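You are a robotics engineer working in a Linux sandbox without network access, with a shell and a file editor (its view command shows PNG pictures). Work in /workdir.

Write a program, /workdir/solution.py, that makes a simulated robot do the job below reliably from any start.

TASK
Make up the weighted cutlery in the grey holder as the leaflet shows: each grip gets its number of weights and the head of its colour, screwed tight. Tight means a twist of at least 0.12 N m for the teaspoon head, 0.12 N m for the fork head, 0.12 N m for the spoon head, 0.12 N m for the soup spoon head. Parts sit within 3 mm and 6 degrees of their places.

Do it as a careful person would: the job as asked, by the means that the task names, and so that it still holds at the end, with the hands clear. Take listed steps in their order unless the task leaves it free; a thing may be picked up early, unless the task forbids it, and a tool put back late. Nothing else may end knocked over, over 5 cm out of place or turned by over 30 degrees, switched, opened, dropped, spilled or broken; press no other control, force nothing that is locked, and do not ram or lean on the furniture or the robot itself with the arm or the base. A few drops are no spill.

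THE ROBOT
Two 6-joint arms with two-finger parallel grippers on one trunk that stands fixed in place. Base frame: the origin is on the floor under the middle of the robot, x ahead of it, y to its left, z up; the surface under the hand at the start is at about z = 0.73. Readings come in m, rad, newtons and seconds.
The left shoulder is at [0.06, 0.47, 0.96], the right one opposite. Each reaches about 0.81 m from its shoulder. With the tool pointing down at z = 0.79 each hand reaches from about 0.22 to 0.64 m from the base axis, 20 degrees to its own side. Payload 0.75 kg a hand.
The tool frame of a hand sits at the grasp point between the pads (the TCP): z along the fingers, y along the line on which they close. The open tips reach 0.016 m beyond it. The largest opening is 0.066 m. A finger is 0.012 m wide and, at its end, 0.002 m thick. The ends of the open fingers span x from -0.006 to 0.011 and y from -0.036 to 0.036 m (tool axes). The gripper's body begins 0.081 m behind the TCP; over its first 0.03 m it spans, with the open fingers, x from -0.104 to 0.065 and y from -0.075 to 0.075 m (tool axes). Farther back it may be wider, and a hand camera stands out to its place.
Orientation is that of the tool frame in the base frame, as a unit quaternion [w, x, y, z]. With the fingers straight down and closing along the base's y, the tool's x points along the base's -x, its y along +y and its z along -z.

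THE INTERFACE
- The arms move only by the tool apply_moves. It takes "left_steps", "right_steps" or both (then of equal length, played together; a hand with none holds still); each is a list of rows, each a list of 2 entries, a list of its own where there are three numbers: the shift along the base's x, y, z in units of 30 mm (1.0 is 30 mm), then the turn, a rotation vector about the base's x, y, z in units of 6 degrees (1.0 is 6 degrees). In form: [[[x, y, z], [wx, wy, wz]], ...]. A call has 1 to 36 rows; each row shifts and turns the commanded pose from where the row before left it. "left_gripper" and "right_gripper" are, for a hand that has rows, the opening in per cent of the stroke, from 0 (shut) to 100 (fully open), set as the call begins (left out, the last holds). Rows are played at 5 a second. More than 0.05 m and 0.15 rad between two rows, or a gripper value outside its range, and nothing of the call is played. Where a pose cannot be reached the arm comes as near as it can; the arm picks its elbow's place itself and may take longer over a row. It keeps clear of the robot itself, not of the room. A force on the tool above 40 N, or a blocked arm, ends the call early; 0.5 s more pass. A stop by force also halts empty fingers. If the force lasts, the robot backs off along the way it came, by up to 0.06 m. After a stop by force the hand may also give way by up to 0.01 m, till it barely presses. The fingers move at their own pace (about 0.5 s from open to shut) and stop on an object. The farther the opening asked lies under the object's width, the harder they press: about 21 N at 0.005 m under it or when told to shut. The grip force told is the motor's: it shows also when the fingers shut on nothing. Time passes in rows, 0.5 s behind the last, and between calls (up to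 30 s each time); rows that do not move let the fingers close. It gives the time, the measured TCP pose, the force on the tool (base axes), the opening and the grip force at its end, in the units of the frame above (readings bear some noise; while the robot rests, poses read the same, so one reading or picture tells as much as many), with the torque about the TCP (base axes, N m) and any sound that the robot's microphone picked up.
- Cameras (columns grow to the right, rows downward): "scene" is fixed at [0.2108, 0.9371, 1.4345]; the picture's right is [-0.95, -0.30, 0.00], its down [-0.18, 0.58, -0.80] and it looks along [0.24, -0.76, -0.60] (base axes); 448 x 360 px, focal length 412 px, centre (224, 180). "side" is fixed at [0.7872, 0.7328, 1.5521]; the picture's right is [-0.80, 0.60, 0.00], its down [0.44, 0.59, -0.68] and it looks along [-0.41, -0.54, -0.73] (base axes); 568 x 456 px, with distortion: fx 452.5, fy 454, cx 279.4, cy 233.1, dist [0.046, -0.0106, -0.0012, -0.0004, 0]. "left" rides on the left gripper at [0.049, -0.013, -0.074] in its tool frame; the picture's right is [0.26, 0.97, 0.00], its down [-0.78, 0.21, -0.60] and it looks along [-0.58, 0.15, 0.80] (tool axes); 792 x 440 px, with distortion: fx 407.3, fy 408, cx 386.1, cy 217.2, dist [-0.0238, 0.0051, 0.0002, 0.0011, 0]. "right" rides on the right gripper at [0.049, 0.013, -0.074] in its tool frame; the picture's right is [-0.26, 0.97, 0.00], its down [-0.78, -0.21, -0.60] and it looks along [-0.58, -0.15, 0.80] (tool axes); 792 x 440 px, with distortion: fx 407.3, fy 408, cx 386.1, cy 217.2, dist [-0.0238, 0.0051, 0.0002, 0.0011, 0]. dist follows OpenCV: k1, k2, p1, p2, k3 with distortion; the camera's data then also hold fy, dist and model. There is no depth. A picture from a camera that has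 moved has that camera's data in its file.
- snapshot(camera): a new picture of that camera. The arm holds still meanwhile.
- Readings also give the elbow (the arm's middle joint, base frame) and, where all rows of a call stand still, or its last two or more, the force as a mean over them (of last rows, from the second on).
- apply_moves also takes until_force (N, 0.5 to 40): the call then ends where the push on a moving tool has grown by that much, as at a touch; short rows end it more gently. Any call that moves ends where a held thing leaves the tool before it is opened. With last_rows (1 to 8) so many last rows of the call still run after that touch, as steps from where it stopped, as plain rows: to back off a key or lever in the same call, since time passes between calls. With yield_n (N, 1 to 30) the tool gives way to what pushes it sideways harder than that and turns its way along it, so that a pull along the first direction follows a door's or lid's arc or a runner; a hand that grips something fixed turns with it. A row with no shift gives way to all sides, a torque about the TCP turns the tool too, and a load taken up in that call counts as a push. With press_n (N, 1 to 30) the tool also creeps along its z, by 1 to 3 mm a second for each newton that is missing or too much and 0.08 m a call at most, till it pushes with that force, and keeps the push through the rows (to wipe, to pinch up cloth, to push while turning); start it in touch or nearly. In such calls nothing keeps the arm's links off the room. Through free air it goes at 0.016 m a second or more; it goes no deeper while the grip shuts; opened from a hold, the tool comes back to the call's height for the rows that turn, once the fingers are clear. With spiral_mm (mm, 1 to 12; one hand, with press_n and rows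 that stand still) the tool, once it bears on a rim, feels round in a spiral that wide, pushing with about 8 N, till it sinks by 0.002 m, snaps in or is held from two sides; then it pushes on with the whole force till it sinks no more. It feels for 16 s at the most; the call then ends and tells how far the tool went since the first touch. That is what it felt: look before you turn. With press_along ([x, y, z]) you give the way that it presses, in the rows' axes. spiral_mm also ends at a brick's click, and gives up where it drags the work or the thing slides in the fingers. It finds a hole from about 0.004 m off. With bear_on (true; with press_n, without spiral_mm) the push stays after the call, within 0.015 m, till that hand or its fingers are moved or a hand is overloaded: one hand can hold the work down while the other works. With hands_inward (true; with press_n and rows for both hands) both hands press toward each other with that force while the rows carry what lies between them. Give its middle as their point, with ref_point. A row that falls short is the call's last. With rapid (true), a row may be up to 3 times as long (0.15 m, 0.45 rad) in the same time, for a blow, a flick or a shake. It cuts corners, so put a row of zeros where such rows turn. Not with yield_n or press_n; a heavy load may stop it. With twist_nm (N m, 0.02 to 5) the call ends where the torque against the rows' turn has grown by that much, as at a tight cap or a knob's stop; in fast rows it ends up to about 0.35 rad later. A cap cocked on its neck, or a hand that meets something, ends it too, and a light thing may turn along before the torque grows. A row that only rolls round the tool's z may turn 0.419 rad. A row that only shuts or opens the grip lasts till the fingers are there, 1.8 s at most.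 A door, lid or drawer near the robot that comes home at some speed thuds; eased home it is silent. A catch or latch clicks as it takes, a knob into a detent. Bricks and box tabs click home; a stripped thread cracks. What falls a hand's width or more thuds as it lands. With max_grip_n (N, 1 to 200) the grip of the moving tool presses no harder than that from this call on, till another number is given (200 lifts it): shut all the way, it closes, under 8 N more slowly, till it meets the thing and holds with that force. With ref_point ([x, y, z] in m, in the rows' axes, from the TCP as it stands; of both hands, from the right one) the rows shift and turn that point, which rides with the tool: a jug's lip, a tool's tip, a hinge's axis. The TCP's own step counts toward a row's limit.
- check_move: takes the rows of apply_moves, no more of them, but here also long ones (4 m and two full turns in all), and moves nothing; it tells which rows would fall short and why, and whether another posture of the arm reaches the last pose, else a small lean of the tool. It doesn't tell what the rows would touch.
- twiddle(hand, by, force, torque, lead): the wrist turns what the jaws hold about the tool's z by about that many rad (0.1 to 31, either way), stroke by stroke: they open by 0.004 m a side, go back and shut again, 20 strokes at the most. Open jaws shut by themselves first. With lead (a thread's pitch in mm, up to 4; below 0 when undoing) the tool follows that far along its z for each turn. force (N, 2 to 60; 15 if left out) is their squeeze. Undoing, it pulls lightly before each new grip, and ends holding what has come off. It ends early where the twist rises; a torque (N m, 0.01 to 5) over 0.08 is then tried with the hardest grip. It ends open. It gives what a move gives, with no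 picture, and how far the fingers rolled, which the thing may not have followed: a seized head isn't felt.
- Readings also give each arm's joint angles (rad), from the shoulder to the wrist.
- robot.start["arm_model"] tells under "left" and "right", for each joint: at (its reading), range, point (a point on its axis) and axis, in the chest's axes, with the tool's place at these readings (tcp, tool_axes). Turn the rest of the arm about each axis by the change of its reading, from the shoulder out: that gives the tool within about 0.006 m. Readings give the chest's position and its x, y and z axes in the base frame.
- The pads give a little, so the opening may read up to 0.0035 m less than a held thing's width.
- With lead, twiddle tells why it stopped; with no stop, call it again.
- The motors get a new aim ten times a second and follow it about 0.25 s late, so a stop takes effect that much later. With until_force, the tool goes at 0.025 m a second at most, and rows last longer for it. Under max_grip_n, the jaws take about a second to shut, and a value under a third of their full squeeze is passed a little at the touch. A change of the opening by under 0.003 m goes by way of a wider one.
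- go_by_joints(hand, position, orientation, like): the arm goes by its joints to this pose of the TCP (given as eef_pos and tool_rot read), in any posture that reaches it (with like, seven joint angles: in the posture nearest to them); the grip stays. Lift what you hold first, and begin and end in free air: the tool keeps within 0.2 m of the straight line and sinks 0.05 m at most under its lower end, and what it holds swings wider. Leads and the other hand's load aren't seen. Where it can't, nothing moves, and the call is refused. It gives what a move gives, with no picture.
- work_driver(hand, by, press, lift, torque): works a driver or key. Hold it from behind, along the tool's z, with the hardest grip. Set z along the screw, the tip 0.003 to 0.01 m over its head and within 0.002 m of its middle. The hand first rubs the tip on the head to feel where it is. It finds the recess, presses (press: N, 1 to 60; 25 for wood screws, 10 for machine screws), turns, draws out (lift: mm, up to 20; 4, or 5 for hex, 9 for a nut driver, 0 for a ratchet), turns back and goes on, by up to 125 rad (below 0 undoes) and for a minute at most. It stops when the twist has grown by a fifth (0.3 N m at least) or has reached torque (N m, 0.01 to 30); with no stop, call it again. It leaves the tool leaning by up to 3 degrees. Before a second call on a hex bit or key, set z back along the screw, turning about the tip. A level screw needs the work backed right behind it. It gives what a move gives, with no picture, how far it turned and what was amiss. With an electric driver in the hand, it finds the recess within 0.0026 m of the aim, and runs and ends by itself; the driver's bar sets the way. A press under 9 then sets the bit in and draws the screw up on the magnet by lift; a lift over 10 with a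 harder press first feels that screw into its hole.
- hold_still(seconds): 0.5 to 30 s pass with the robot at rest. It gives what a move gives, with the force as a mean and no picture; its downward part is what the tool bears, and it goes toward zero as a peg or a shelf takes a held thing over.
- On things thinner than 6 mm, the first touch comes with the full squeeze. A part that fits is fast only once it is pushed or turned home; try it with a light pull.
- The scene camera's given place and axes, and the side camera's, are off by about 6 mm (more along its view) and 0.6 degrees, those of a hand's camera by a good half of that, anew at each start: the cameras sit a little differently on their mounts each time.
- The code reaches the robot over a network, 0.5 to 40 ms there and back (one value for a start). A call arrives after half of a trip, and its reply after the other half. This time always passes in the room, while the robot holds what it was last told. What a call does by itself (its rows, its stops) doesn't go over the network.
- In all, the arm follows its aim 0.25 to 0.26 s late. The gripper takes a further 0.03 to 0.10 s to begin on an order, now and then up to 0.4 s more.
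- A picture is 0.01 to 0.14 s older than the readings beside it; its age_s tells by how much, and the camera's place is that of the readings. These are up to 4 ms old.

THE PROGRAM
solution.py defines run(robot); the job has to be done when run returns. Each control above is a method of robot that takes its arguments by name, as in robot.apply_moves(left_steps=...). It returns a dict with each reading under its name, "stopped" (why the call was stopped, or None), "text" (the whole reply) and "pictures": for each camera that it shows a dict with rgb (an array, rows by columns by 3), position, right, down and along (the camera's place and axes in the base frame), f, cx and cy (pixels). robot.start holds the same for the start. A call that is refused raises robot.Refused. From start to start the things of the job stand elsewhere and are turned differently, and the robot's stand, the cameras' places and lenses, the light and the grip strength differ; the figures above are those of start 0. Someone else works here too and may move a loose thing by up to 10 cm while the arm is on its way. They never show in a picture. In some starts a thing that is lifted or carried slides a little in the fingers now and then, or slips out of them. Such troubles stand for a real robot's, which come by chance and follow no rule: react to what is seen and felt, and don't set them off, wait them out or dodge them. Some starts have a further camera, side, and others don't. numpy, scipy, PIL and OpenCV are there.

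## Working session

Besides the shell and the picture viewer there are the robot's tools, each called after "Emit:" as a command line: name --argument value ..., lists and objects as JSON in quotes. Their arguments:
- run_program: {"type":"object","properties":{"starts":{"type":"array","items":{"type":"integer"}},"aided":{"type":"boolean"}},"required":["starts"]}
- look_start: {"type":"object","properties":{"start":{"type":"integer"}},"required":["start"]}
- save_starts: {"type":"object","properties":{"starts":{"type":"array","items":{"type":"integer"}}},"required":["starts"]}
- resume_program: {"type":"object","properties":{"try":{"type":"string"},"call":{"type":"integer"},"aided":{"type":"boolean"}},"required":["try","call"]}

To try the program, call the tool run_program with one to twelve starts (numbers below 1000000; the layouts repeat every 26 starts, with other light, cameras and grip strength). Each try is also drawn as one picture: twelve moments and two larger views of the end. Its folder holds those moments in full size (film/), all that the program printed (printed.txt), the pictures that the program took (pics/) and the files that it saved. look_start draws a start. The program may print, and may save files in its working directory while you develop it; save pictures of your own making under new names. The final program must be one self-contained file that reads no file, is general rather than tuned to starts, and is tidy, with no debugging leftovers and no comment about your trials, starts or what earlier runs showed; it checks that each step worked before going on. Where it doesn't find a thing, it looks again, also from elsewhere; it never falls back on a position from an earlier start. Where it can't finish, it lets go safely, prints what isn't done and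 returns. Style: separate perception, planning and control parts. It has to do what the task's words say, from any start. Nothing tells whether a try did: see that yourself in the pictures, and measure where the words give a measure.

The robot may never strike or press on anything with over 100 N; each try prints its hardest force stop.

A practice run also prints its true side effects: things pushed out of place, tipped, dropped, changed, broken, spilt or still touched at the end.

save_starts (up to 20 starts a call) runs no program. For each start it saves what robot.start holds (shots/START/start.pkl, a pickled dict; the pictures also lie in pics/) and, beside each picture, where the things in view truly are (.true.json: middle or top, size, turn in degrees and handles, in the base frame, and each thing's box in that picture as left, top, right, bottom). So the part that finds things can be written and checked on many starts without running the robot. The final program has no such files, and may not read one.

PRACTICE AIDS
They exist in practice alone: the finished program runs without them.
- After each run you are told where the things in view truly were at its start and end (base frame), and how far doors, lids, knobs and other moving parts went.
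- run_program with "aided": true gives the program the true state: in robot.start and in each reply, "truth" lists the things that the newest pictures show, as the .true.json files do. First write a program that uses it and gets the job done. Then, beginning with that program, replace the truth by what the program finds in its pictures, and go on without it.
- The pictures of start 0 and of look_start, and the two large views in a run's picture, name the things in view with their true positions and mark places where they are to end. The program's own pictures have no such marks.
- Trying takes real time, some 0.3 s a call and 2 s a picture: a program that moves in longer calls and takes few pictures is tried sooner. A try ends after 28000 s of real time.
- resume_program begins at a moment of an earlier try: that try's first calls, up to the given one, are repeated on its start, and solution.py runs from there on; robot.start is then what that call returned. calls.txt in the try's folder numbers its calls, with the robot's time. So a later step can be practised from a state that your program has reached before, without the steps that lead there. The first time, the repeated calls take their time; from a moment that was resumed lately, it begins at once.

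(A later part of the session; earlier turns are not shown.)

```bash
                              (room, hand, backed(tools), 4 * MM), (rest, hand, shifted(tools, EZ * LIFT), 2 * MM)])
        if np.isfinite(scores.max()):
            tool = tools[scores.argmax()]
            picks.append(Pick(thing, arm, tool, inverse(tool) @ frame, scores.max() - 0.1 * rank))
    return sorted(picks, key=lambda pick: -pick.score)


def best_pick(picks, room, place):
    """Of the picks of one part, the one that serves best for a place, or None."""
    best, best_score = None, -np.inf
    for pick in picks:
        if best_score > pick.score + 1.8:
            break
        score = pick.score + place.choices(pick.arm, room.without(pick.thing), pick.thing, pick.held)[1].max()
        if score > best_score:
            best, best_score = pick, score
    return best


def free_places(room, kind):
    """Places on the table, in reach of both arms, where a part could stand for a while; best first."""
    spots = grid(np.arange(0.27, 0.46, 0.02), np.arange(-0.40, 0.50, 0.02), [TABLE_Z])
    gaps = np.array([np.linalg.norm(room.points[::2, :2] - spot[:2], axis=1).min(initial=1.0) for spot in spots])
    scores = np.minimum(gaps, 0.08) - 0.12 * np.linalg.norm(spots[:, :2] - [0.35, 0.0], axis=1)
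    chosen = []
    for spot in spots[[k for k in np.argsort(-scores) if gaps[k] > 0.035]]:
        if all(np.linalg.norm(spot - other) > 0.05 for other in chosen):
            chosen.append(spot)
    yaws = np.array([0, 30, 60] if kind == "grip" else [0]) * DEG
    return [Place(None, pose(about(EZ, yaw), spot)) for spot in chosen[:20] for yaw in yaws]


def plan_relay(arms, room, picks, later_room, place=None):
    """A pick and a free place for it, from which the part can be taken again later, to a place if given."""
    if picks:
        thing = picks[0].thing
        for stop in free_places(room.without(thing), thing.kind):
            pick = best_pick(picks[:8], room, stop)
            if pick:
                there = Thing(thing.kind, thing.colour, stop.pose)
                later = later_room.without(thing).along_with(there)
                again = plan_picks(arms, later, there, 1 * MM)
                if again and (place is None or best_pick(again, later, place)):
                    return pick, stop
    return None


def plan_move(arms, room, things, place):
    """The next pick and its target, to get one of the parts to a place, or None.

    If none can go there at once, one is set down on the way, or a part that hinders is moved aside.
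    """
    options = []
    for thing in things:
        options.append(plan_picks(arms, room, thing))
        pick = best_pick(options[-1], room, place)
        if pick:
            return pick, place
    for picks in options:
        relay = plan_relay(arms, room, picks, room, place)
        if relay:
            return relay
    parts = [t for t in room.clouds if isinstance(t, Thing) and t.kind in HALF_WIDTH and not t.seated]
    for thing, picks in zip(things, options):
        spot = place.pose[:3, 3] if picks else thing.middle
        near = sorted((t for t in parts if t is not thing), key=lambda t: np.linalg.norm((t.middle - spot)[:2]))[:3]
        for others in [[t] for t in near] + [near[:2], near]:
            opened = room.without(*others)
            freed = plan_picks(arms, opened, thing)
            if freed and (not picks or best_pick(freed, opened, place) or plan_relay(arms, opened, freed, opened, place)):
                for other in others:
                    relay = plan_relay(arms, room, plan_picks(arms, room, other), room)
                    if relay:
                        return relay
    return None


def plan_clearing(arms, world):
    """A pick and a free place for a part that the grips would wall in once they are seated, or None."""
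    room = Room.of(world)
    grips = [Thing("grip", colour, Place.socket(world.holder, colour).pose) for colour in RECIPE]
    parts = world.loose("head") + world.loose("weight")
    bare = room.without(*parts, *world.loose("grip")).along_with(*grips)
    for thing in parts:
        near = np.abs(carried(inverse(world.holder.pose), thing.middle)[:2]) < [0.25, 0.3]
        if near.all() and not plan_picks(arms, bare.along_with(thing), thing, 1.5 * MM):
            relay = plan_relay(arms, room, plan_picks(arms, room, thing), room.along_with(*grips))
            if relay:
                return relay
    return None


def head_on(grip, gap=0.0):
    """The head of a grip, that far from home."""
    head = Thing("head", grip.colour, grip.pose @ pose(place=EZ * (GRIP_LENGTH - STUB_LENGTH + gap)),
                 freedom(1.5, 0.1, 2, 3))
    head.seated = True
    return head


def plan_strokes(arms, room, grip):
    """The arm, grasp and widest range of azimuths for turning a grip's head; the room is without that head."""
    head, hand = head_on(grip), bare_hand(SCREW_OPENING)
    room, best, widest = room.along_with(head), None, 15 * DEG
    angles = np.arange(180, -180, -5) * DEG
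    for lean, arm in itertools.product((50, 46, 57, 65), arms):
        grasp = Grasp(*COLLAR_GRASP, lean * DEG)
        tools = head.pose @ tool_on_part(grasp, angles)
        joints = arm.joints_for(tools)
        fit = (arm.slack(joints) > 0.12) & (np.abs(joints - np.roll(joints, 1, 0)).max(1) < 0.25)
        fit[fit] = room.clearance(hand, arm, joints[fit]) > 3 * MM
        for good, run in itertools.groupby(range(len(angles)), lambda k: fit[k]):
            run = list(run)
            excess = max(len(run) - 29, 0) // 2
            first, last = angles[run[excess]], angles[run[-1 - excess]]
            if good and first - last > widest + 6 * DEG:
                entry = backed(head.pose @ tool_on_part(grasp, np.array([(first + last) / 2])))
                if np.isfinite(merits(arm, [(room, hand, entry, 4 * MM)])[0]):
                    best, widest = Strokes(arm, grasp, first, last), first - last
    return best


def head_order(arms, room, grips):
    """The order of the heads in which the finished ones hinder the turning of the others least."""
    @functools.cache
    def effort(grip, before):
        strokes = plan_strokes(arms, room.along_with(*map(head_on, before)), grip)
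        return 1 / (strokes.first - strokes.last) if strokes else 100.0

    return min(itertools.permutations(grips),
               key=lambda order: sum(effort(grip, frozenset(order[:k])) for k, grip in enumerate(order)))
''')
EOF
cat > src/g_job.py <<'EOF'
# ======================================================================================
# The job: moving about and looking
# ======================================================================================

class Workshop:
    """The two hands, and what they know of the table."""

    def __init__(self, robot):
        self.arms = [Arm(name, robot.start) for name in HANDS]
        self.hands = {arm: Hand(robot, arm) for arm in self.arms}
        self.world = World({arm.hand: arm for arm in self.arms})
        self.lookouts = {arm: Lookout(arm) for arm in self.arms}
        self.samples = {arm: View(arm, robot.start, robot.start["pictures"][arm.hand]) for arm in self.arms}

    @property
    def room(self):
        return Room.of(self.world)

    def travel(self, hand, goal, opening=None):
        """Goes to a posture by a clear way; the fingers narrow before it and widen at its end."""
        width = hand.width if opening is None else opening
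        figure = Figure(width, hand.load, hand.held) if hand.load else bare_hand(round(width, 3))
        legs = route(hand.arm, self.room, figure, hand.joints, goal) if np.isfinite(goal).all() else None
        if legs is None:
            raise Setback("there is no clear way")
        for leg in legs:
            last = leg is legs[-1]
            if not hand.follow(leg, 0.8 if hand.load else 1.0, 2 * last,
                               opening=opening if last or width < hand.width else None):
                raise Setback("the arm was stopped on its way", hand.tool[:3, 3])

    def park(self, hand):
        if np.abs(hand.joints - parking(hand.arm)).max() > 0.2:
            self.travel(hand, parking(hand.arm))

    def take(self, arm):
        """Parks the other hand and gives that of this arm."""
        for hand in self.hands.values():
            if hand.arm is not arm:
                self.park(hand)
        return self.hands[arm]

    def look_over(self, arm, points, count, fading=0.35):
        """Pictures from above that together show the points best."""
        hand, need, views = self.take(arm), np.ones(len(points)), []
        for _ in range(count):
            posture, shown = self.lookouts[arm].choose(self.room, self.samples[arm], points, need)
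            need *= fading ** shown
            self.travel(hand, posture, OPEN)
            views.append(hand.look())
        return views

    def half_table(self, arm):
        table = grid(*[np.arange(low + 0.05, high - 0.05, 0.03) for low, high in TABLE_AREA.T], [TABLE_Z])
        return table[table[:, 1] * np.sign(arm.shoulder[1]) > -0.12]

    def survey(self):
        """Calibrates both arms and their cameras, and finds the things."""
        world, views = self.world, []
        for arm in self.arms:
            self.take(arm).learn_friction()
            views += self.look_over(arm, self.half_table(arm), 6)
            fit_mount(arm, views[-6:])
        world.place_cameras(views)
        world.calibrate(views)
        for arm in self.arms[::-1]:
            points = surface(world.holder)[::12] if world.holder else self.half_table(arm)
            views += self.look_over(arm, points, 2, 1.0)
        if not world.calibrate(views):
            raise Setback("the holder is not to be seen")
        world.leaflet = find_leaflet(views)
        world.take_stock(views)

    def take_in(self, views):
        seen, _ = self.world.update(views)
        for grip in self.world.loose("grip"):
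            if not grip.end_known:
                self.world.find_bore(grip, views)
        return seen

    def look_around(self, spot, radius=0.12):
        """Looks at a part of the table anew; gives the known things that were seen."""
        points = grid(*[np.linspace(-radius, radius, 7) + middle for middle in spot[:2]], [TABLE_Z])
        arm = min(self.arms, key=lambda arm: np.linalg.norm(arm.shoulder - spot))
        return self.take_in(self.look_over(arm, points, 3, 0.6))

    def look_everywhere(self):
        self.take_in([view for arm in self.arms for view in self.look_over(arm, self.half_table(arm), 5)])


# ======================================================================================
# The job: handling a part
# ======================================================================================

class Handler(Workshop):
    """The steps of taking a part and putting it somewhere. Each checks itself and raises a Setback."""

    def pick_up(self, pick):
        """Takes a part and lifts it a little; gives the hand."""
        thing, world = pick.thing, self.world
        hand, planned = self.take(pick.arm), inverse(thing.pose) @ pick.tool
        self.travel(hand, pick.arm.joints_for(backed(pick.tool)), opening_for(thing))
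        view = hand.look()
        found = world.measure(view, thing)
        if found is None:
            world.replace(thing, None)
            raise Setback(f"the {thing} is not where it was", thing.middle)
        _, new = world.update([view])
        if found is not thing or new:
            raise Setback(f"things have shifted by the {thing}")
        tool = view.local(thing.pose) @ planned
        hand.straight(backed(tool, 14 * MM))
        hand.settle(backed(tool, 14 * MM), 2 * MM, tries=2)
        hand.straight(tool)
        error = hand.settle(tool, 1.2 * MM, tries=3)
        held = inverse(hand.tool) @ tool @ pick.held
        held[1, 3] = 0.0
        hand.shut()
        note("pick", thing, "error", error / MM, difference(hand.tool, tool) * U, "width", hand.width)
        if not hand.grips(thing):
            hand.open(opening_for(thing))
            hand.straight(backed(hand.tool))
            raise Setback(f"the {thing} was not gripped", thing.middle)
        world.replace(thing, None)
        hand.load, hand.held = thing, held
        hand.straight(shifted(hand.tool, EZ * LIFT), rest=2)
        self.check_hold(hand)
        return hand

    def check_hold(self, hand):
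        """Looks how the part sits in the fingers; gives the view."""
        if not hand.grips(hand.load):
            raise Setback(f"the {hand.load} has slipped", hand.tool[:3, 3])
        view = hand.look()
        seen = self.world.held_pose(view, hand.load, hand.held)
        note("held", None if seen is None else difference(seen, hand.held) * U)
        hand.held = hand.held if seen is None else seen
        return view

    def aim(self, hand, place):
        """Brings the held part over its place and looks; gives the pose that the part is to have."""
        thing, world = hand.load, self.world
        for _ in range(3):
            tools, scores = place.choices(hand.arm, self.room, thing, hand.held)
            if not np.isfinite(scores.max()):
                raise Setback(f"the {thing} can't be brought to its place as it is held")
            goal, before = tools[scores.argmax()], hand.held
            self.travel(hand, hand.arm.joints_for(shifted(goal, EZ * place.hover)))
            view = self.check_hold(hand)
            carried_part = [Thing(thing.kind, thing.colour, hand.tool @ hand.held)]
            world.update([view], carried_part)
            target = place.pose
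            if place.anchor and place.anchor.kind == "grip":
                seen = world.present_pose(view, place.anchor, freedom(1.2, 2, 1, 0.3), carried_part)
                note("anchor", None if seen is None else difference(seen @ place.offset, target) * U, view.jitter * U)
                target = target if seen is None else shifted(target, difference(seen @ place.offset, target)[3:])
            if np.linalg.norm(difference(hand.held, before) * [0.1, 0.1, 0.1, 1, 1, 1]) < 7 * MM:
                spin = heading((inverse(place.pose) @ goal @ before)[:3, 0])
                return view.local(target @ pose(about(EZ, spin)))
        raise Setback(f"the {thing} keeps sliding in the fingers")

    def lower(self, hand, target, depth):
        """Lines the held part up just over an opening and lowers it; says whether it went all the way."""
        goal, foot = target @ inverse(hand.held), hand.held[:3, 3]
        entry = shifted(goal, EZ * (depth + 4 * MM))
        hand.straight(entry)
        error = hand.settle(entry, 0.7 * MM, foot, (1, 1, 0.3))
        note("entry", error / MM, difference(hand.tool, entry) * U)
        for press in np.array([2, 6, 10]) * MM:
            hand.straight(shifted(goal, -EZ * press), pace=0.2, touching=True)
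            short = (carried(hand.tool, foot) - target[:3, 3])[2]
            note("down", difference(hand.tool, goal) * U, hand.reading[hand.name + "_force"])
            if short < 1.5 * MM:
                break
        if short > 3.5 * MM and depth:
            hand.straight(shifted(hand.tool, EZ * (depth + 8 * MM - short)))
            return False
        return True

    def put_down(self, hand, place):
        """Leaves the held part at a place and backs away; gives the pose at which it was left."""
        thing = hand.load
        for _ in range(3):
            if self.lower(hand, self.aim(hand, place), place.depth):
                break
        else:
            raise Setback(f"the {thing} does not go in")
        if not hand.grips(thing):
            raise Setback(f"the {thing} has slipped", hand.tool[:3, 3])
        left_at = hand.tool @ hand.held
        if place.turn:
            pressed = shifted(hand.tool, -EZ * 4 * MM)
            hand.trace(arc(pressed, left_at[:3, 3], -place.turn), 0.5, touching=True)
        hand.open(opening_for(thing))
        note("open", hand.reading["text"].split("heard")[1:])
        hand.straight(backed(hand.tool, 30 * MM), rest=2)
        return left_at

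    def confirm(self, hand, thing):
        """Makes sure that a part that has been let go is where it should be."""
        world = self.world
        world.things.append(thing)
        seen = thing in world.update([hand.look()])[0] or thing in self.look_around(thing.middle, 0.05)
        off = difference(thing.pose, thing.guess)
        note("confirm", thing, seen, off * U)
        if not seen or thing.seated and (np.linalg.norm(off[:2]) > 5 * DEG or np.linalg.norm(off[3:]) > 5 * MM):
            world.replace(thing, None)
            raise Setback(f"the {thing} is not where it was left", thing.middle)

    def set_aside(self, hand, place):
        thing = hand.load
        left_at = self.put_down(hand, place)
        upright = pose(about(EZ, heading(left_at[:3, 0])), [*left_at[:2, 3], TABLE_Z])
        self.confirm(hand, Thing(thing.kind, thing.colour, upright))

    def free_hands(self):
        """Sets down what a hand still holds, and opens a hand that has lost its part."""
        for hand in self.hands.values():
            thing = hand.load
            if thing and hand.width > 5 * MM:
                for place in free_places(self.room, thing.kind):
                    if np.isfinite(place.choices(hand.arm, self.room, thing, hand.held)[1].max()):
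                        return self.set_aside(hand, place)
                raise Setback(f"there is no place for the {thing}")
            if thing:
                hand.open(opening_for(thing))

    def recover(self, setback):
        """After a setback: frees the hands and looks at the places where things may have changed."""
        spots = []
        for _ in range(4):
            note("SETBACK", setback, setback.near)
            spots += [] if setback.near is None else [setback.near]
            try:
                self.free_hands()
                while spots:
                    self.look_around(spots.pop())
                return
            except Setback as further:
                setback = further
        raise setback

    def turn_home(self, hand, strokes, head, gap):
        """Turns a head stroke by stroke from the gap that it has; says whether it came up tight."""
        def tool(azimuth):
            return shifted(head @ tool_on_part(strokes.grasp, azimuth), -EZ * min(sunk, gap))

        sunk, stops, span = 0.0, 0, strokes.first - strokes.last
        middle = azimuth = (strokes.first + strokes.last) / 2
        hand.straight(backed(tool(middle), 14 * MM))
        hand.straight(tool(middle))
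        while stops < 2 and sunk < gap + 1.5 * THREAD_PITCH:
            hand.trace(tool(np.linspace(azimuth, strokes.first, 30)), 1.0, 2)
            error = hand.settle(tool(strokes.first), 2 * MM, weights=(1, 1, 0.7), tries=3)
            hand.shut()
            before = hand.tool
            note("  shut", error / MM, hand.width, difference(hand.tool, tool(strokes.first)) * U)
            if abs(hand.width + 1 * MM - 2 * COLLAR_RADIUS) > 3 * MM:
                hand.open(SCREW_OPENING)
                azimuth = strokes.first
                break
            done = hand.trace(tool(np.linspace(strokes.first, strokes.last, 30)), 0.8, 1, touching=True, twist_nm=TWIST)
            turn = -difference(hand.tool, before)[2]
            r = hand.reading
            note("  stroke", round(turn / DEG), "of", round(span / DEG), "sunk", sunk / MM, difference(hand.tool, tool(strokes.first - turn)) * U, r[hand.name + "_force"], r[hand.name + "_torque"], r["text"].split("heard")[1:])
            stops = 0 if done else stops + 1 if turn < 35 * DEG else 1
            sunk += THREAD_PITCH * turn / (2 * np.pi)
            azimuth = strokes.first - turn
            hand.open(SCREW_OPENING)
        hand.trace(tool(np.linspace(azimuth, middle, 30)), 1.0, 0)
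        hand.straight(backed(tool(middle)), rest=2)
        return stops == 2

    def screw(self, grip, head):
        """Screws a head that stands on its grip home and tight; gives its new record."""
        world, tight = self.world, False
        strokes = plan_strokes(self.arms, self.room.without(head), grip)
        if strokes is None:
            raise Setback(f"there is no room to turn the {head}")
        note("strokes", strokes.arm.hand, strokes.grasp.lean / DEG, strokes.first / DEG, strokes.last / DEG)
        hand = self.take(strokes.arm)
        entry = backed(head_on(grip, THREAD_LENGTH).pose @ tool_on_part(strokes.grasp, (strokes.first + strokes.last) / 2))
        self.travel(hand, hand.arm.joints_for(entry), SCREW_OPENING)
        for _ in range(4):
            view = hand.look()
            world.replace(head, None)
            world.update([view], [head])
            head, gap = world.head_gap(view, grip)
            world.things.append(head)
            note("gap", None if gap is None else gap / MM, tight)
            if gap is None:
                raise Setback(f"the {head} can't be made out")
            if tight and gap < 1.2 * MM:
                return head
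            tight = self.turn_home(hand, strokes, view.local(head.pose), max(gap, 0.0))
        raise Setback(f"the {head} does not come up tight")
EOF
python3 - <<'EOF'
import sys; sys.path.insert(0,'/workdir/tools')
from ed import *
between('e_planning.py','def head_on(','def plan_strokes','')
sub('d_world.py','def silhouette(','''def head_on(grip, gap=0.0):
    """The head of a grip, that far from home."""
    head = Thing("head", grip.colour, grip.pose @ pose(place=EZ * (GRIP_LENGTH - STUB_LENGTH + gap)),
                 freedom(1.5, 0.1, 2, 3))
    head.seated = True
    return head


def silhouette(''',
'''    def held_pose(self''','''    def head_gap(self, view, grip):
        """A grip's head as a view from the side shows it, and how far it is from home, or None for that."""
        trials = [head_on(grip, share * THREAD_LENGTH) for share in (0.0, 0.5, 1.0)]
        fit = max((self.fit(head, [view], 4 * MM, freedom(1.5, 0.1, 2, 2)) for head in trials),
                  key=lambda fit: fit.quality)
        if not fit.convincing:
            return trials[-1], None
        gap = (inverse(trials[0].pose) @ fit.pose)[2, 3]
        return head_on(grip, gap), gap

    def held_pose(self''')
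sub('e_planning.py','def joint_line(','''def arc(tool, pivot, angle):
    """Tool poses along a turn about the vertical through a point."""
    return turned_about(tool, pivot, about(EZ, np.linspace(0, angle, 12)))


def joint_line(''')
sub('g_job.py','class Handler(Workshop):','TWIST = 0.2\n\n\nclass Handler(Workshop):')
EOF
cat > src/h_run.py <<'EOF'
# ======================================================================================
# The job: its steps in the leaflet's order
# ======================================================================================

class Job(Handler):
    """Grips, then weights, then heads; each step is tried again after a setback."""

    def __init__(self, robot):
        super().__init__(robot)
        self.grips = {}
        self.weights = dict.fromkeys(RECIPE, 0)
        self.heads = {}
        self.tight = set()
        self.given_up = 0

    def missing(self):
        """How many of the parts that are still needed are not known, or not well enough."""
        known = [t for t in self.world.things if t.kind in ("grip", "head") and t.end_known]
        needed = sum(RECIPE.values()) - sum(self.weights.values())
        return 2 * len(RECIPE) - len(known) + max(needed - len(self.world.loose("weight")), 0)

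    def complete_stock(self):
        """Looks for parts that have gone out of sight, before the hands work among them."""
        for _ in range(3):
            if self.missing() <= self.given_up:
                break
            note("MISSING", self.missing(), [str(t) for t in self.world.things if t.kind != "weight"], len(self.world.loose("weight")))
            unclear = [grip for grip in self.world.loose("grip") if not grip.end_known]
            if unclear:
                self.look_around(unclear[0].middle)
            else:
                self.look_everywhere()
        self.given_up = self.missing()

    def persist(self, step, *arguments):
        """Repeats a step until it says that it is done."""
        failures = 0
        for _ in range(16):
            try:
                self.complete_stock()
                if step(*arguments):
                    return
            except Setback as setback:
                failures += 1
                if failures > 8:
                    raise
                self.recover(setback)
        raise Setback("a step does not come to an end")

    def bring(self, things, place, name):
        """Makes one move towards getting a part to a place; gives the hand if it has been left there."""
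        things = [thing for thing in things if thing.end_known]
        if not things:
            self.given_up = 0
            raise Setback(f"the {name} is not to be found")
        move = plan_move(self.arms, self.room, things, place)
        if move is None:
            raise Setback(f"there is no way to bring the {name}", things[0].middle)
        pick, target = move
        note("PLAN", pick.thing, pick.thing.pose[:2, 3], pick.arm.hand, "lean", round(np.arccos(-pick.tool[2, 2]) / DEG), "direct" if target is place else target.pose[:2, 3])
        hand = self.pick_up(pick)
        if target is not place:
            self.set_aside(hand, target)
            return None
        self.put_down(hand, place)
        return hand

    def clear_the_way(self):
        move = plan_clearing(self.arms, self.world)
        if move:
            note("CLEAR", move[0].thing, move[0].thing.pose[:2, 3], move[0].arm.hand, "lean", round(np.arccos(-move[0].tool[2, 2]) / DEG), move[1].pose[:2, 3])
            self.set_aside(self.pick_up(move[0]), move[1])
        return move is None

    def seat_grip(self, colour):
        place = Place.socket(self.world.holder, colour)
        hand = self.bring(self.world.loose("grip", colour), place, f"{colour} grip")
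        if hand:
            grip = Thing("grip", colour, place.pose, freedom(1.5, 3, 1, 0.5))
            grip.seated = True
            self.confirm(hand, grip)
            self.grips[colour] = grip
        return colour in self.grips

    def add_weight(self, colour):
        weights = sorted(self.world.loose("weight"), key=lambda weight: -weight.pose[1, 3])
        if self.bring(weights, Place.bore(self.grips[colour], "weight"), f"weight for the {colour} grip"):
            self.weights[colour] += 1
            return True
        return False

    def fit_head(self, grip):
        colour = grip.colour
        if colour not in self.heads:
            hand = self.bring(self.world.loose("head", colour), Place.bore(grip, "head"), f"{colour} head")
            if hand is None:
                return False
            head = head_on(grip, THREAD_LENGTH)
            self.confirm(hand, head)
            self.heads[colour] = head
            checkpoint(self, "on_" + colour)
        self.screw(grip, next(t for t in self.world.things if t.kind == "head" and t.colour == colour))
        self.tight.add(colour)
        return True

    def work(self):
        if self.world.holder is None:
            self.survey()
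            checkpoint(self, "survey")
        if not self.grips:
            self.persist(self.clear_the_way)
        for colour in RECIPE:
            if colour not in self.grips:
                self.persist(self.seat_grip, colour)
                checkpoint(self, "grip_" + colour)
        for colour, count in RECIPE.items():
            while self.weights[colour] < count:
                self.persist(self.add_weight, colour)
                checkpoint(self, f"weight_{colour}{self.weights[colour]}")
        room = self.room.without(*self.world.loose("head"))
        for grip in head_order(self.arms, room, [grip for grip in self.grips.values() if grip.colour not in self.tight]):
            self.persist(self.fit_head, grip)
            checkpoint(self, "head_" + grip.colour)

    def withdraw(self):
        """Lets go of anything held and takes both hands clear."""
        self.free_hands()
        for hand in self.hands.values():
            self.park(hand)

    def left_undone(self):
        return ([f"the {colour} grip is not seated" for colour in RECIPE if colour not in self.grips]
                + [f"the {colour} grip has {self.weights[colour]} of {count} weights"
                   for colour, count in RECIPE.items() if self.weights[colour] != count]
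                + [f"the {colour} head is not screwed tight" for colour in RECIPE if colour not in self.tight])


def finish(job, robot):
    for stage in (job.work, job.withdraw):
        try:
            stage()
        except (Setback, robot.Refused) as reason:
            print("Stopped:", reason)
    undone = job.left_undone()
    print("Not done: " + "; ".join(undone) if undone else "Done.")
EOF
cat >> tools/dev.py <<'EOF'
def checkpoint(job, name):
    save(job, name); dump(**state(job.world))
EOF
cat > tmp/full.py <<'EOF'
RESUME = None
def run(robot):
    robot = Rec(robot); t0 = time.time()
    job = restore('/workdir/runs/%s/ck_%s.pkl' % RESUME, robot) if RESUME else Job(robot)
    try:
        finish(job, robot)
    except Exception:
        traceback.print_exc(limit=-3)
    import resource
    print('real %.0f cpu %.0f mem %.0f setbacks %d' % (time.time() - t0, time.process_time(), resource.getrusage(0).ru_maxrss / 1000, sum('SETBACK' in n for n in NOTES)))
    dump(**state(job.world))
EOF
sed -i "s/if k not in ('rgb', 'tints', 'hue')})/if k not in ('rgb', 'tints')})/" tools/dev.py
python3 tools/build.py tools/dev.py tmp/full.py && ./py -m pyflakes solution.py 2>&1 | head
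```

```text
2119 lines
python3.13: No module named pyflakes
```

```bash
cd /workdir && ls && ls src tools tmp runs && wc -l src/*.py tools/*.py && cat tmp/full.py tools/dev.py tools/build.py
```

```text
pics
py
runs
shots
solution.py
src
start0
tmp
tools
runs:
003_start0
004_start12
004_start22
005_start22
006_start0
006_start9
007_start3
008_start0
008_start22
009_start0
010_start0
011_start0

src:
a_common.py
b_kinematics.py
c_vision.py
d_world.py
e_planning.py
f_control.py
g_job.py
h_run.py

tmp:
a.png
a12.png
a22.png
b.png
ba_004_start22.pkl
cams_008_start0.pkl
e1.py
e2.py
e3.py
e4.py
full.py
holder22.pkl
m3.py
m4.py
m5.py
m6.py
mounts.pkl
s0_left.png
s0_right.png
s0_scene.png
s0_side.png
scene0.png
scene13.png
side0.png
side18.png
side9.png
sol.py
t1.py
t10.py
t11.py
t12.py
t13.py
t2.py
t3.py
t4.py
t5.py
t6.py
t7.py
t8.py
t9.py
v.png
v1.py

tools:
ba.py
build.py
col.py
dev.py
dims.py
ed.py
exp_head.py
exp_kin.py
fing.py
fing2.py
fitkin.py
lib.py
m1.py
m2.py
off.py
   153 src/a_common.py
   144 src/b_kinematics.py
   323 src/c_vision.py
   458 src/d_world.py
   439 src/e_planning.py
   150 src/f_control.py
   299 src/g_job.py
   145 src/h_run.py
    98 tools/ba.py
     8 tools/build.py
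    18 tools/col.py
    49 tools/dev.py
    40 tools/dims.py
     8 tools/ed.py
    36 tools/exp_head.py
    38 tools/exp_kin.py
    25 tools/fing.py
    43 tools/fing2.py
    47 tools/fitkin.py
    31 tools/lib.py
    20 tools/m1.py
    12 tools/m2.py
    67 tools/off.py
  2651 total
RESUME = None
def run(robot):
    robot = Rec(robot); t0 = time.time()
    job = restore('/workdir/runs/%s/ck_%s.pkl' % RESUME, robot) if RESUME else Job(robot)
    try:
        finish(job, robot)
    except Exception:
        traceback.print_exc(limit=-3)
    import resource
    print('real %.0f cpu %.0f mem %.0f setbacks %d' % (time.time() - t0, time.process_time(), resource.getrusage(0).ru_maxrss / 1000, sum('SETBACK' in n for n in NOTES)))
    dump(**state(job.world))
# ---- development only ----
import pickle, time, traceback
np.set_printoptions(precision=2, suppress=True, linewidth=200)
LOG = []
class Rec:
    def __init__(s, robot):
        s._r = robot; s.start = robot.start; s.Refused = robot.Refused; s._log('start', {}, robot.start)
    def _log(s, name, kw, r):
        d = {k: v for k, v in r.items() if k != 'pictures'}
        d['pictures'] = {c: {**p, 'rgb': cv2.imencode('.png', p['rgb'])[1] if name == 'start' else None} for c, p in r.get('pictures', {}).items()}
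        d['call'] = name; d['kw'] = kw; LOG.append(d)
    def __getattr__(s, name):
        f = getattr(s._r, name)
        def call(**kw):
            r = f(**kw); s._log(name, kw, r); return r
        return call
def dump(**kw):
    pickle.dump(LOG, open('log.pkl', 'wb')); pickle.dump(kw, open('extra.pkl', 'wb'))
def state(w):
    return dict(things=[(t.kind, t.colour, t.pose, t.seated) for t in w.things], leaflet=w.leaflet, errors={h: a.errors for h, a in w.arms.items()})
U = np.r_[[1 / DEG] * 3, [1000] * 3]
NOTES = []
def note(*a):
    NOTES.append(f'[{len(LOG) - 1}] ' + ' '.join(f'{x:.4g}' if isinstance(x, float) else str(x) for x in a))
    open('notes.txt', 'a').write(NOTES[-1] + '\n')
import copy, os
def save(w, name, **extra):
    """checkpoint for resume_program"""
    robots = {n: h.robot for n, h in w.hands.items()}
    class P(pickle.Pickler):
        def reducer_override(s, o):
            if isinstance(o, View):
                return (_bare, (), {k: v for k, v in o.__dict__.items() if k not in ('rgb', 'tints')})
            return NotImplemented
        def persistent_id(s, o):
            if isinstance(o, Rec): return 'robot'
            if isinstance(o, Shape): return ('shape',) + next(k for k in _KEYS if make_shape(*k) is o)
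            if (isinstance(o, type) or callable(o)) and getattr(o, '__name__', None) in globals() and globals()[o.__name__] is o and getattr(o, '__module__', '') == __name__: return ('g', o.__name__)
            return None
    for h in w.hands.values(): h.reading = {k: v for k, v in h.reading.items() if k != 'pictures'}
    P(open(f'ck_{name}.pkl', 'wb')).dump((w, extra)); note('CHECKPOINT', name)
def _bare(): return View.__new__(View)
_KEYS = [(k, c) for k in ('grip', 'head') for c in RECIPE] + [('weight', 'brass'), ('rack', 'wood'), ('holder', 'grey')]
def restore(path, robot):
    class Q(pickle.Unpickler):
        def persistent_load(s, p): return robot if p == 'robot' else make_shape(*p[1:]) if p[0] == 'shape' else globals()[p[1]]
    return Q(open(path, 'rb')).load()
def checkpoint(job, name):
    save(job, name); dump(**state(job.world))
import sys,glob
parts=sorted(glob.glob('/workdir/src/[a-z]_*.py'))
src='\n\n'.join(open(p).read().rstrip('\n')+'\n' for p in parts)
open('/workdir/tmp/sol.py','w').write(src)
if len(sys.argv)>1:
    extra=''.join('\n\n'+open(p).read() for p in sys.argv[1:] if p!='final')
    open('/workdir/solution.py','w').write(src+extra)
print(len(src.splitlines()),'lines')
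```

```bash
cd /workdir && cat src/a_common.py src/b_kinematics.py
```

```text
"""Makes up the weighted cutlery: grips into the holder, weights into the grips, heads screwed on.

Parts of this file: geometry, kinematics, perception, planning, control, and the job itself.
Lengths are in m, angles in rad, and a pose is a 4 x 4 matrix. A part's own frame has its origin
in the middle of its foot and z along its length.
"""
import functools
import itertools
from collections import deque, namedtuple

import cv2
import numpy as np
import scipy.sparse as sparse
from scipy.sparse.linalg import spsolve
from scipy.spatial import ConvexHull
from scipy.spatial.transform import Rotation

MM = 0.001
DEG = np.pi / 180
HANDS = ("left", "right")
EX, EY, EZ = np.eye(3)
TABLE_Z = 0.73
TABLE_AREA = np.array([[0.20, -0.58], [0.86, 0.68]])

# What the leaflet asks for, in the order of its steps and of the holder's sockets.
RECIPE = {"yellow": 1, "green": 2, "blue": 3, "red": 4}

# Sizes of the parts.
GRIP_SIDE, GRIP_LENGTH = 28 * MM, 108 * MM
WEIGHT_RADIUS, WEIGHT_LENGTH = 8 * MM, 20 * MM
STUB_RADIUS, STUB_LENGTH = 7.5 * MM, 14.2 * MM
THREAD_PITCH, THREAD_LENGTH = 2 * MM, 6 * MM
COLLAR_RADIUS, COLLAR_TOP = 13.7 * MM, 29.8 * MM
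HEAD_LENGTH = {"yellow": 103 * MM, "green": 123 * MM, "blue": 119 * MM, "red": 115 * MM}
BOWL_RADIUS = {"yellow": 13 * MM, "green": 13 * MM, "blue": 19 * MM, "red": 23 * MM}
SOCKET_PITCH, SOCKET_SIDE, SOCKET_RIM, PLATE_TOP = 66 * MM, 40.8 * MM, 39.3 * MM, 8 * MM
RACK_SIZE = np.array([46.5, 233.6, 22]) * MM
LEAFLET_SIZE, LEAFLET_LEAN = (0.42, 0.30), 30 * DEG


# ======================================================================================
# Geometry
# ======================================================================================

def rotation(vector):
    """Rotation matrices from rotation vectors of any leading shape."""
    vector = np.asarray(vector, float)
    return Rotation.from_rotvec(vector.reshape(-1, 3)).as_matrix().reshape(vector.shape + (3,))


def rotation_vector(matrix):
    return Rotation.from_matrix(matrix.reshape(-1, 3, 3)).as_rotvec().reshape(matrix.shape[:-1])


def about(axis, angle):
    return rotation(np.multiply.outer(angle, axis))


def transposed(matrix):
    return np.swapaxes(matrix, -1, -2)


def times(matrix, vector):
    return np.einsum("...ij,...j->...i", matrix, vector)


def unit(vector):
    return vector / np.maximum(np.linalg.norm(vector, axis=-1, keepdims=True), 1e-12)


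def wrapped(angle, period=2 * np.pi):
    return (angle + period / 2) % period - period / 2


def pose(turn=np.eye(3), place=(0.0, 0.0, 0.0)):
    place = np.asarray(place, float)
    out = np.zeros(np.broadcast_shapes(turn.shape[:-2], place.shape[:-1]) + (4, 4))
    out[..., :3, :3], out[..., :3, 3], out[..., 3, 3] = turn, place, 1.0
    return out


def inverse(frame):
    turn = transposed(frame[..., :3, :3])
    return pose(turn, -times(turn, frame[..., :3, 3]))


def carried(frame, points):
    """Points of a frame, expressed in the frame's parent."""
    return points @ transposed(frame[..., :3, :3]) + (
        frame[..., :3, 3] if np.ndim(points) == 1 else frame[..., None, :3, 3])


def shifted(frame, offset):
    return pose(frame[..., :3, :3], frame[..., :3, 3] + offset)


def nudged(frame, twist):
    """The frame turned about its own origin by twist[:3] and shifted by twist[3:]."""
    return pose(rotation(twist[..., :3]) @ frame[..., :3, :3], frame[..., :3, 3] + twist[..., 3:])


def difference(frame, base):
    """The twist that nudges base onto frame."""
    turn = rotation_vector(frame[..., :3, :3] @ transposed(base[..., :3, :3]))
    return np.concatenate([turn, frame[..., :3, 3] - base[..., :3, 3]], -1)


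def turned_about(frame, point, turn):
    return pose(turn @ frame[..., :3, :3], point + times(turn, frame[..., :3, 3] - point))


def aligning(source, target):
    """The smallest rotation that takes one unit vector onto another."""
    cross = np.cross(source, target)
    return rotation(unit(cross) * np.arctan2(np.linalg.norm(cross), source @ target))


def heading(vector):
    return np.arctan2(vector[..., 1], vector[..., 0])


def cross_matrix(vector):
    return np.cross(np.eye(3), vector[..., None, :])


def grid(*axes):
    return np.stack(np.meshgrid(*axes, indexing="ij"), -1).reshape(-1, len(axes))


def box(low, high):
    return grid(*zip(low, high)).astype(float)


def lathe(profile, sides=24):
    """Corners of a body of revolution about z with the given (radius, z) profile."""
    angles = np.arange(sides) * 2 * np.pi / sides
    return np.concatenate([np.c_[r * np.cos(angles), r * np.sin(angles), np.full(sides, z)]
                           for r, z in profile])


def rounded_box(low, high, radius):
    ball = lathe([(np.cos(a), np.sin(a)) for a in np.linspace(-np.pi / 2, np.pi / 2, 7)], 12)
    corners = box(np.add(low, radius), np.subtract(high, radius))
    points = (corners[:, None] + radius * ball).reshape(-1, 3)
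    return points[ConvexHull(points).vertices]


def faces(corners):
    """The planes (n, c) of a convex body, n . x + c <= 0 inside, padded to twelve."""
    planes = np.unique(np.round(ConvexHull(corners).equations, 6), axis=0)
    return np.resize(planes, (12, 4))


# ======================================================================================
# Kinematics
# ======================================================================================

FINGER_END = 15.5 * MM
PAD_X = 3.5 * MM


def finger_bodies(width):
    """Corners of the convex pieces of both fingers in the tool frame, at an opening."""
    blade = np.array([[x, y, FINGER_END] for x in (-0.5 * MM, 9 * MM) for y in (0, 2 * MM)]
                     + [[x, y, -81 * MM] for x in (-35 * MM, 29 * MM) for y in (0, 43 * MM)])
    knuckle = box(np.array([10, 0, -81]) * MM, np.array([36, 45, -42]) * MM)
    return [(piece + EY * width / 2) * [1, side, 1] for piece in (blade, knuckle) for side in (-1, 1)]


def tool_turn(azimuth, lean):
    """Fingers down, then leaned to point towards the azimuth; they close along a level line."""
    return about(EZ, azimuth) @ about(EY, np.pi - np.asarray(lean, float))


class Arm:
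    """One arm: its nominal chain, and what the pictures have shown about how it departs from it.

    errors holds six joint offsets, the sag of the three pitch joints under their load, a shift of
    the shoulder, and the turn and shift of the camera on its mount.
    """

    SPREAD = np.r_[np.array([1.5, 0.8, 1.0, 4.0, 1.0, 4.0, 0.05, 0.3, 0.6]) * DEG,
                   np.array([6, 6, 6]) * MM, np.full(3, 0.3 * DEG), np.full(3, 3.5 * MM)]
    MOUNT = slice(12, 18)

    def __init__(self, hand, start):
        model = start["arm_model"][hand]
        points, limits = np.array(model["point"]), np.delete(model["range"], 2, 0)
        self.hand = hand
        self.sign = np.sign(model["axis"][0][2])
        self.shoulder = points[1] + start["chest position"]
        self.low, self.high = limits.T
        upper = about(EY, -model["at"][1]) @ about(EZ, -self.sign * model["at"][0]) @ (points[3] - points[1])
        self.upper = upper * [1, 0, 1]
        self.forearm = np.linalg.norm(points[5] - points[3])
        self.wrist = np.linalg.norm(model["tcp"] - points[5])
        picture = start["pictures"][hand]
        tool = pose(np.transpose(model["tool_axes"]), start[hand + "_eef_pos"])
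        self.mount = inverse(tool) @ pose(camera_axes(picture), picture["position"])
        self.errors = np.zeros(18)
        self.prior = np.zeros(18)
        self.information = np.diag(self.SPREAD ** -2.0)

    def chain(self, joints):
        """A point on each joint's axis, the axes, and the tool's pose."""
        q, s = np.moveaxis(joints, -1, 0), self.sign
        waist = about(EZ, s * q[0])
        upper = waist @ about(EY, q[1])
        fore = upper @ about(EY, q[2])
        rolled = fore @ about(EZ, s * q[3])
        tool = rolled @ about(EY, q[4]) @ about(EZ, s * q[5])
        elbow = self.shoulder + upper @ self.upper
        wrist = elbow + fore[..., 2] * self.forearm
        shoulder = np.broadcast_to(self.shoulder, elbow.shape)
        points = np.stack([shoulder, shoulder, elbow, wrist, wrist, wrist], -2)
        axes = np.stack([s * waist[..., 2], waist[..., 1], waist[..., 1], s * fore[..., 2],
                         rolled[..., 1], s * tool[..., 2]], -2)
        return points, axes, pose(tool, wrist + tool[..., 2] * self.wrist)

    def forward(self, joints):
        return self.chain(joints)[2]

    def loads(self, joints):
        """Rough gravity torque on the shoulder, elbow and wrist pitch."""
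        points, axes, tool = self.chain(joints)
        shoulder, elbow, wrist = points[..., 1, :], points[..., 2, :], points[..., 3, :]
        centres = [(shoulder + elbow) / 2, (elbow + wrist) / 2, (wrist + tool[..., :3, 3]) / 2]
        return np.stack([sum(np.sum(axes[..., j, :] * np.cross(c - points[..., j, :], -7.5 * EZ), -1)
                             for c in centres[k:]) for k, j in enumerate((1, 2, 4))], -1)

    def joint_errors(self, joints):
        out = np.zeros_like(joints) + self.errors[:6]
        out[..., [1, 2, 4]] += self.errors[6:9] * self.loads(joints)
        return out

    def true_pose(self, joints, read=None):
        """Where the tool truly is at these joint readings; read is the finer reading of its pose."""
        bent = shifted(self.forward(joints + self.joint_errors(joints)), self.errors[9:12])
        return bent if read is None else nudged(bent, difference(read, self.forward(joints)))

    def camera_mount(self):
        return nudged(self.mount, self.errors[self.MOUNT])

    def camera(self, joints, read):
        """The camera's true poses, and how their twists change with the errors."""
        tool = self.true_pose(joints, read)
        camera = tool @ self.camera_mount()
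        points, axes, _ = self.chain(joints + self.joint_errors(joints))
        slope = np.zeros((len(joints), 6, 18))
        slope[:, :3, :6] = transposed(axes)
        slope[:, 3:, :6] = transposed(np.cross(axes, camera[:, None, :3, 3] - points))
        slope[:, :, 6:9] = slope[:, :, [1, 2, 4]] * self.loads(joints)[:, None]
        slope[:, 3:, 9:12] = np.eye(3)
        slope[:, :3, 12:15] = slope[:, 3:, 15:18] = tool[:, :3, :3]
        return camera, slope

    def backward(self, tool):
        """Nominal joint angles for tool poses, elbow up and wrist bent down; NaN out of reach."""
        wrist = tool[..., :3, 3] - tool[..., :3, 2] * self.wrist - self.shoulder
        upper, crank = np.linalg.norm(self.upper), np.arctan2(self.upper[0], self.upper[2])
        cosine = (np.sum(wrist ** 2, -1) - upper ** 2 - self.forearm ** 2) / (2 * upper * self.forearm)
        bend = np.arccos(np.clip(cosine, -1, 1))
        waist = heading(wrist)
        pitch = (np.arctan2(np.hypot(wrist[..., 0], wrist[..., 1]), wrist[..., 2]) - crank
                 - np.arctan2(self.forearm * np.sin(bend), upper + self.forearm * np.cos(bend)))
        rest = transposed(about(EZ, waist) @ about(EY, pitch + bend + crank)) @ tool[..., :3, :3]
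        joints = np.stack([self.sign * waist, pitch, bend + crank, self.sign * heading(rest[..., 2]),
                           np.arccos(np.clip(rest[..., 2, 2], -1, 1)),
                           self.sign * np.arctan2(rest[..., 2, 1], -rest[..., 2, 0])], -1)
        return np.where(np.abs(cosine)[..., None] <= 1, joints, np.nan)

    def joints_for(self, tool):
        """Joint readings at which the tool truly has these poses; NaN out of reach."""
        joints = self.backward(shifted(tool, -self.errors[9:12]))
        return joints - self.joint_errors(np.nan_to_num(joints))

    def slack(self, joints):
        """How far postures keep from the joints' ends, a stretched arm and a straight wrist."""
        ends = np.minimum(joints - self.low, self.high - joints).min(-1)
        least = np.minimum(ends, np.minimum(joints[..., 2] - 0.35, joints[..., 4] - 0.15))
        return np.nan_to_num(np.minimum(least, 1.9 - np.abs(joints[..., 3])), nan=-1.0)


def camera_axes(picture):
    axes = np.transpose([picture["right"], picture["down"], picture["along"]])
    return Rotation.from_matrix(axes).as_matrix()


def joints_read(reading, hand):
    return np.delete(reading[hand + "_joint angles"], 2)


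def pose_read(reading, hand):
    turn = Rotation.from_quat(np.roll(reading[hand + "_tool_rot"], -1)).as_matrix()
    return pose(turn, reading[hand + "_eef_pos"])
```

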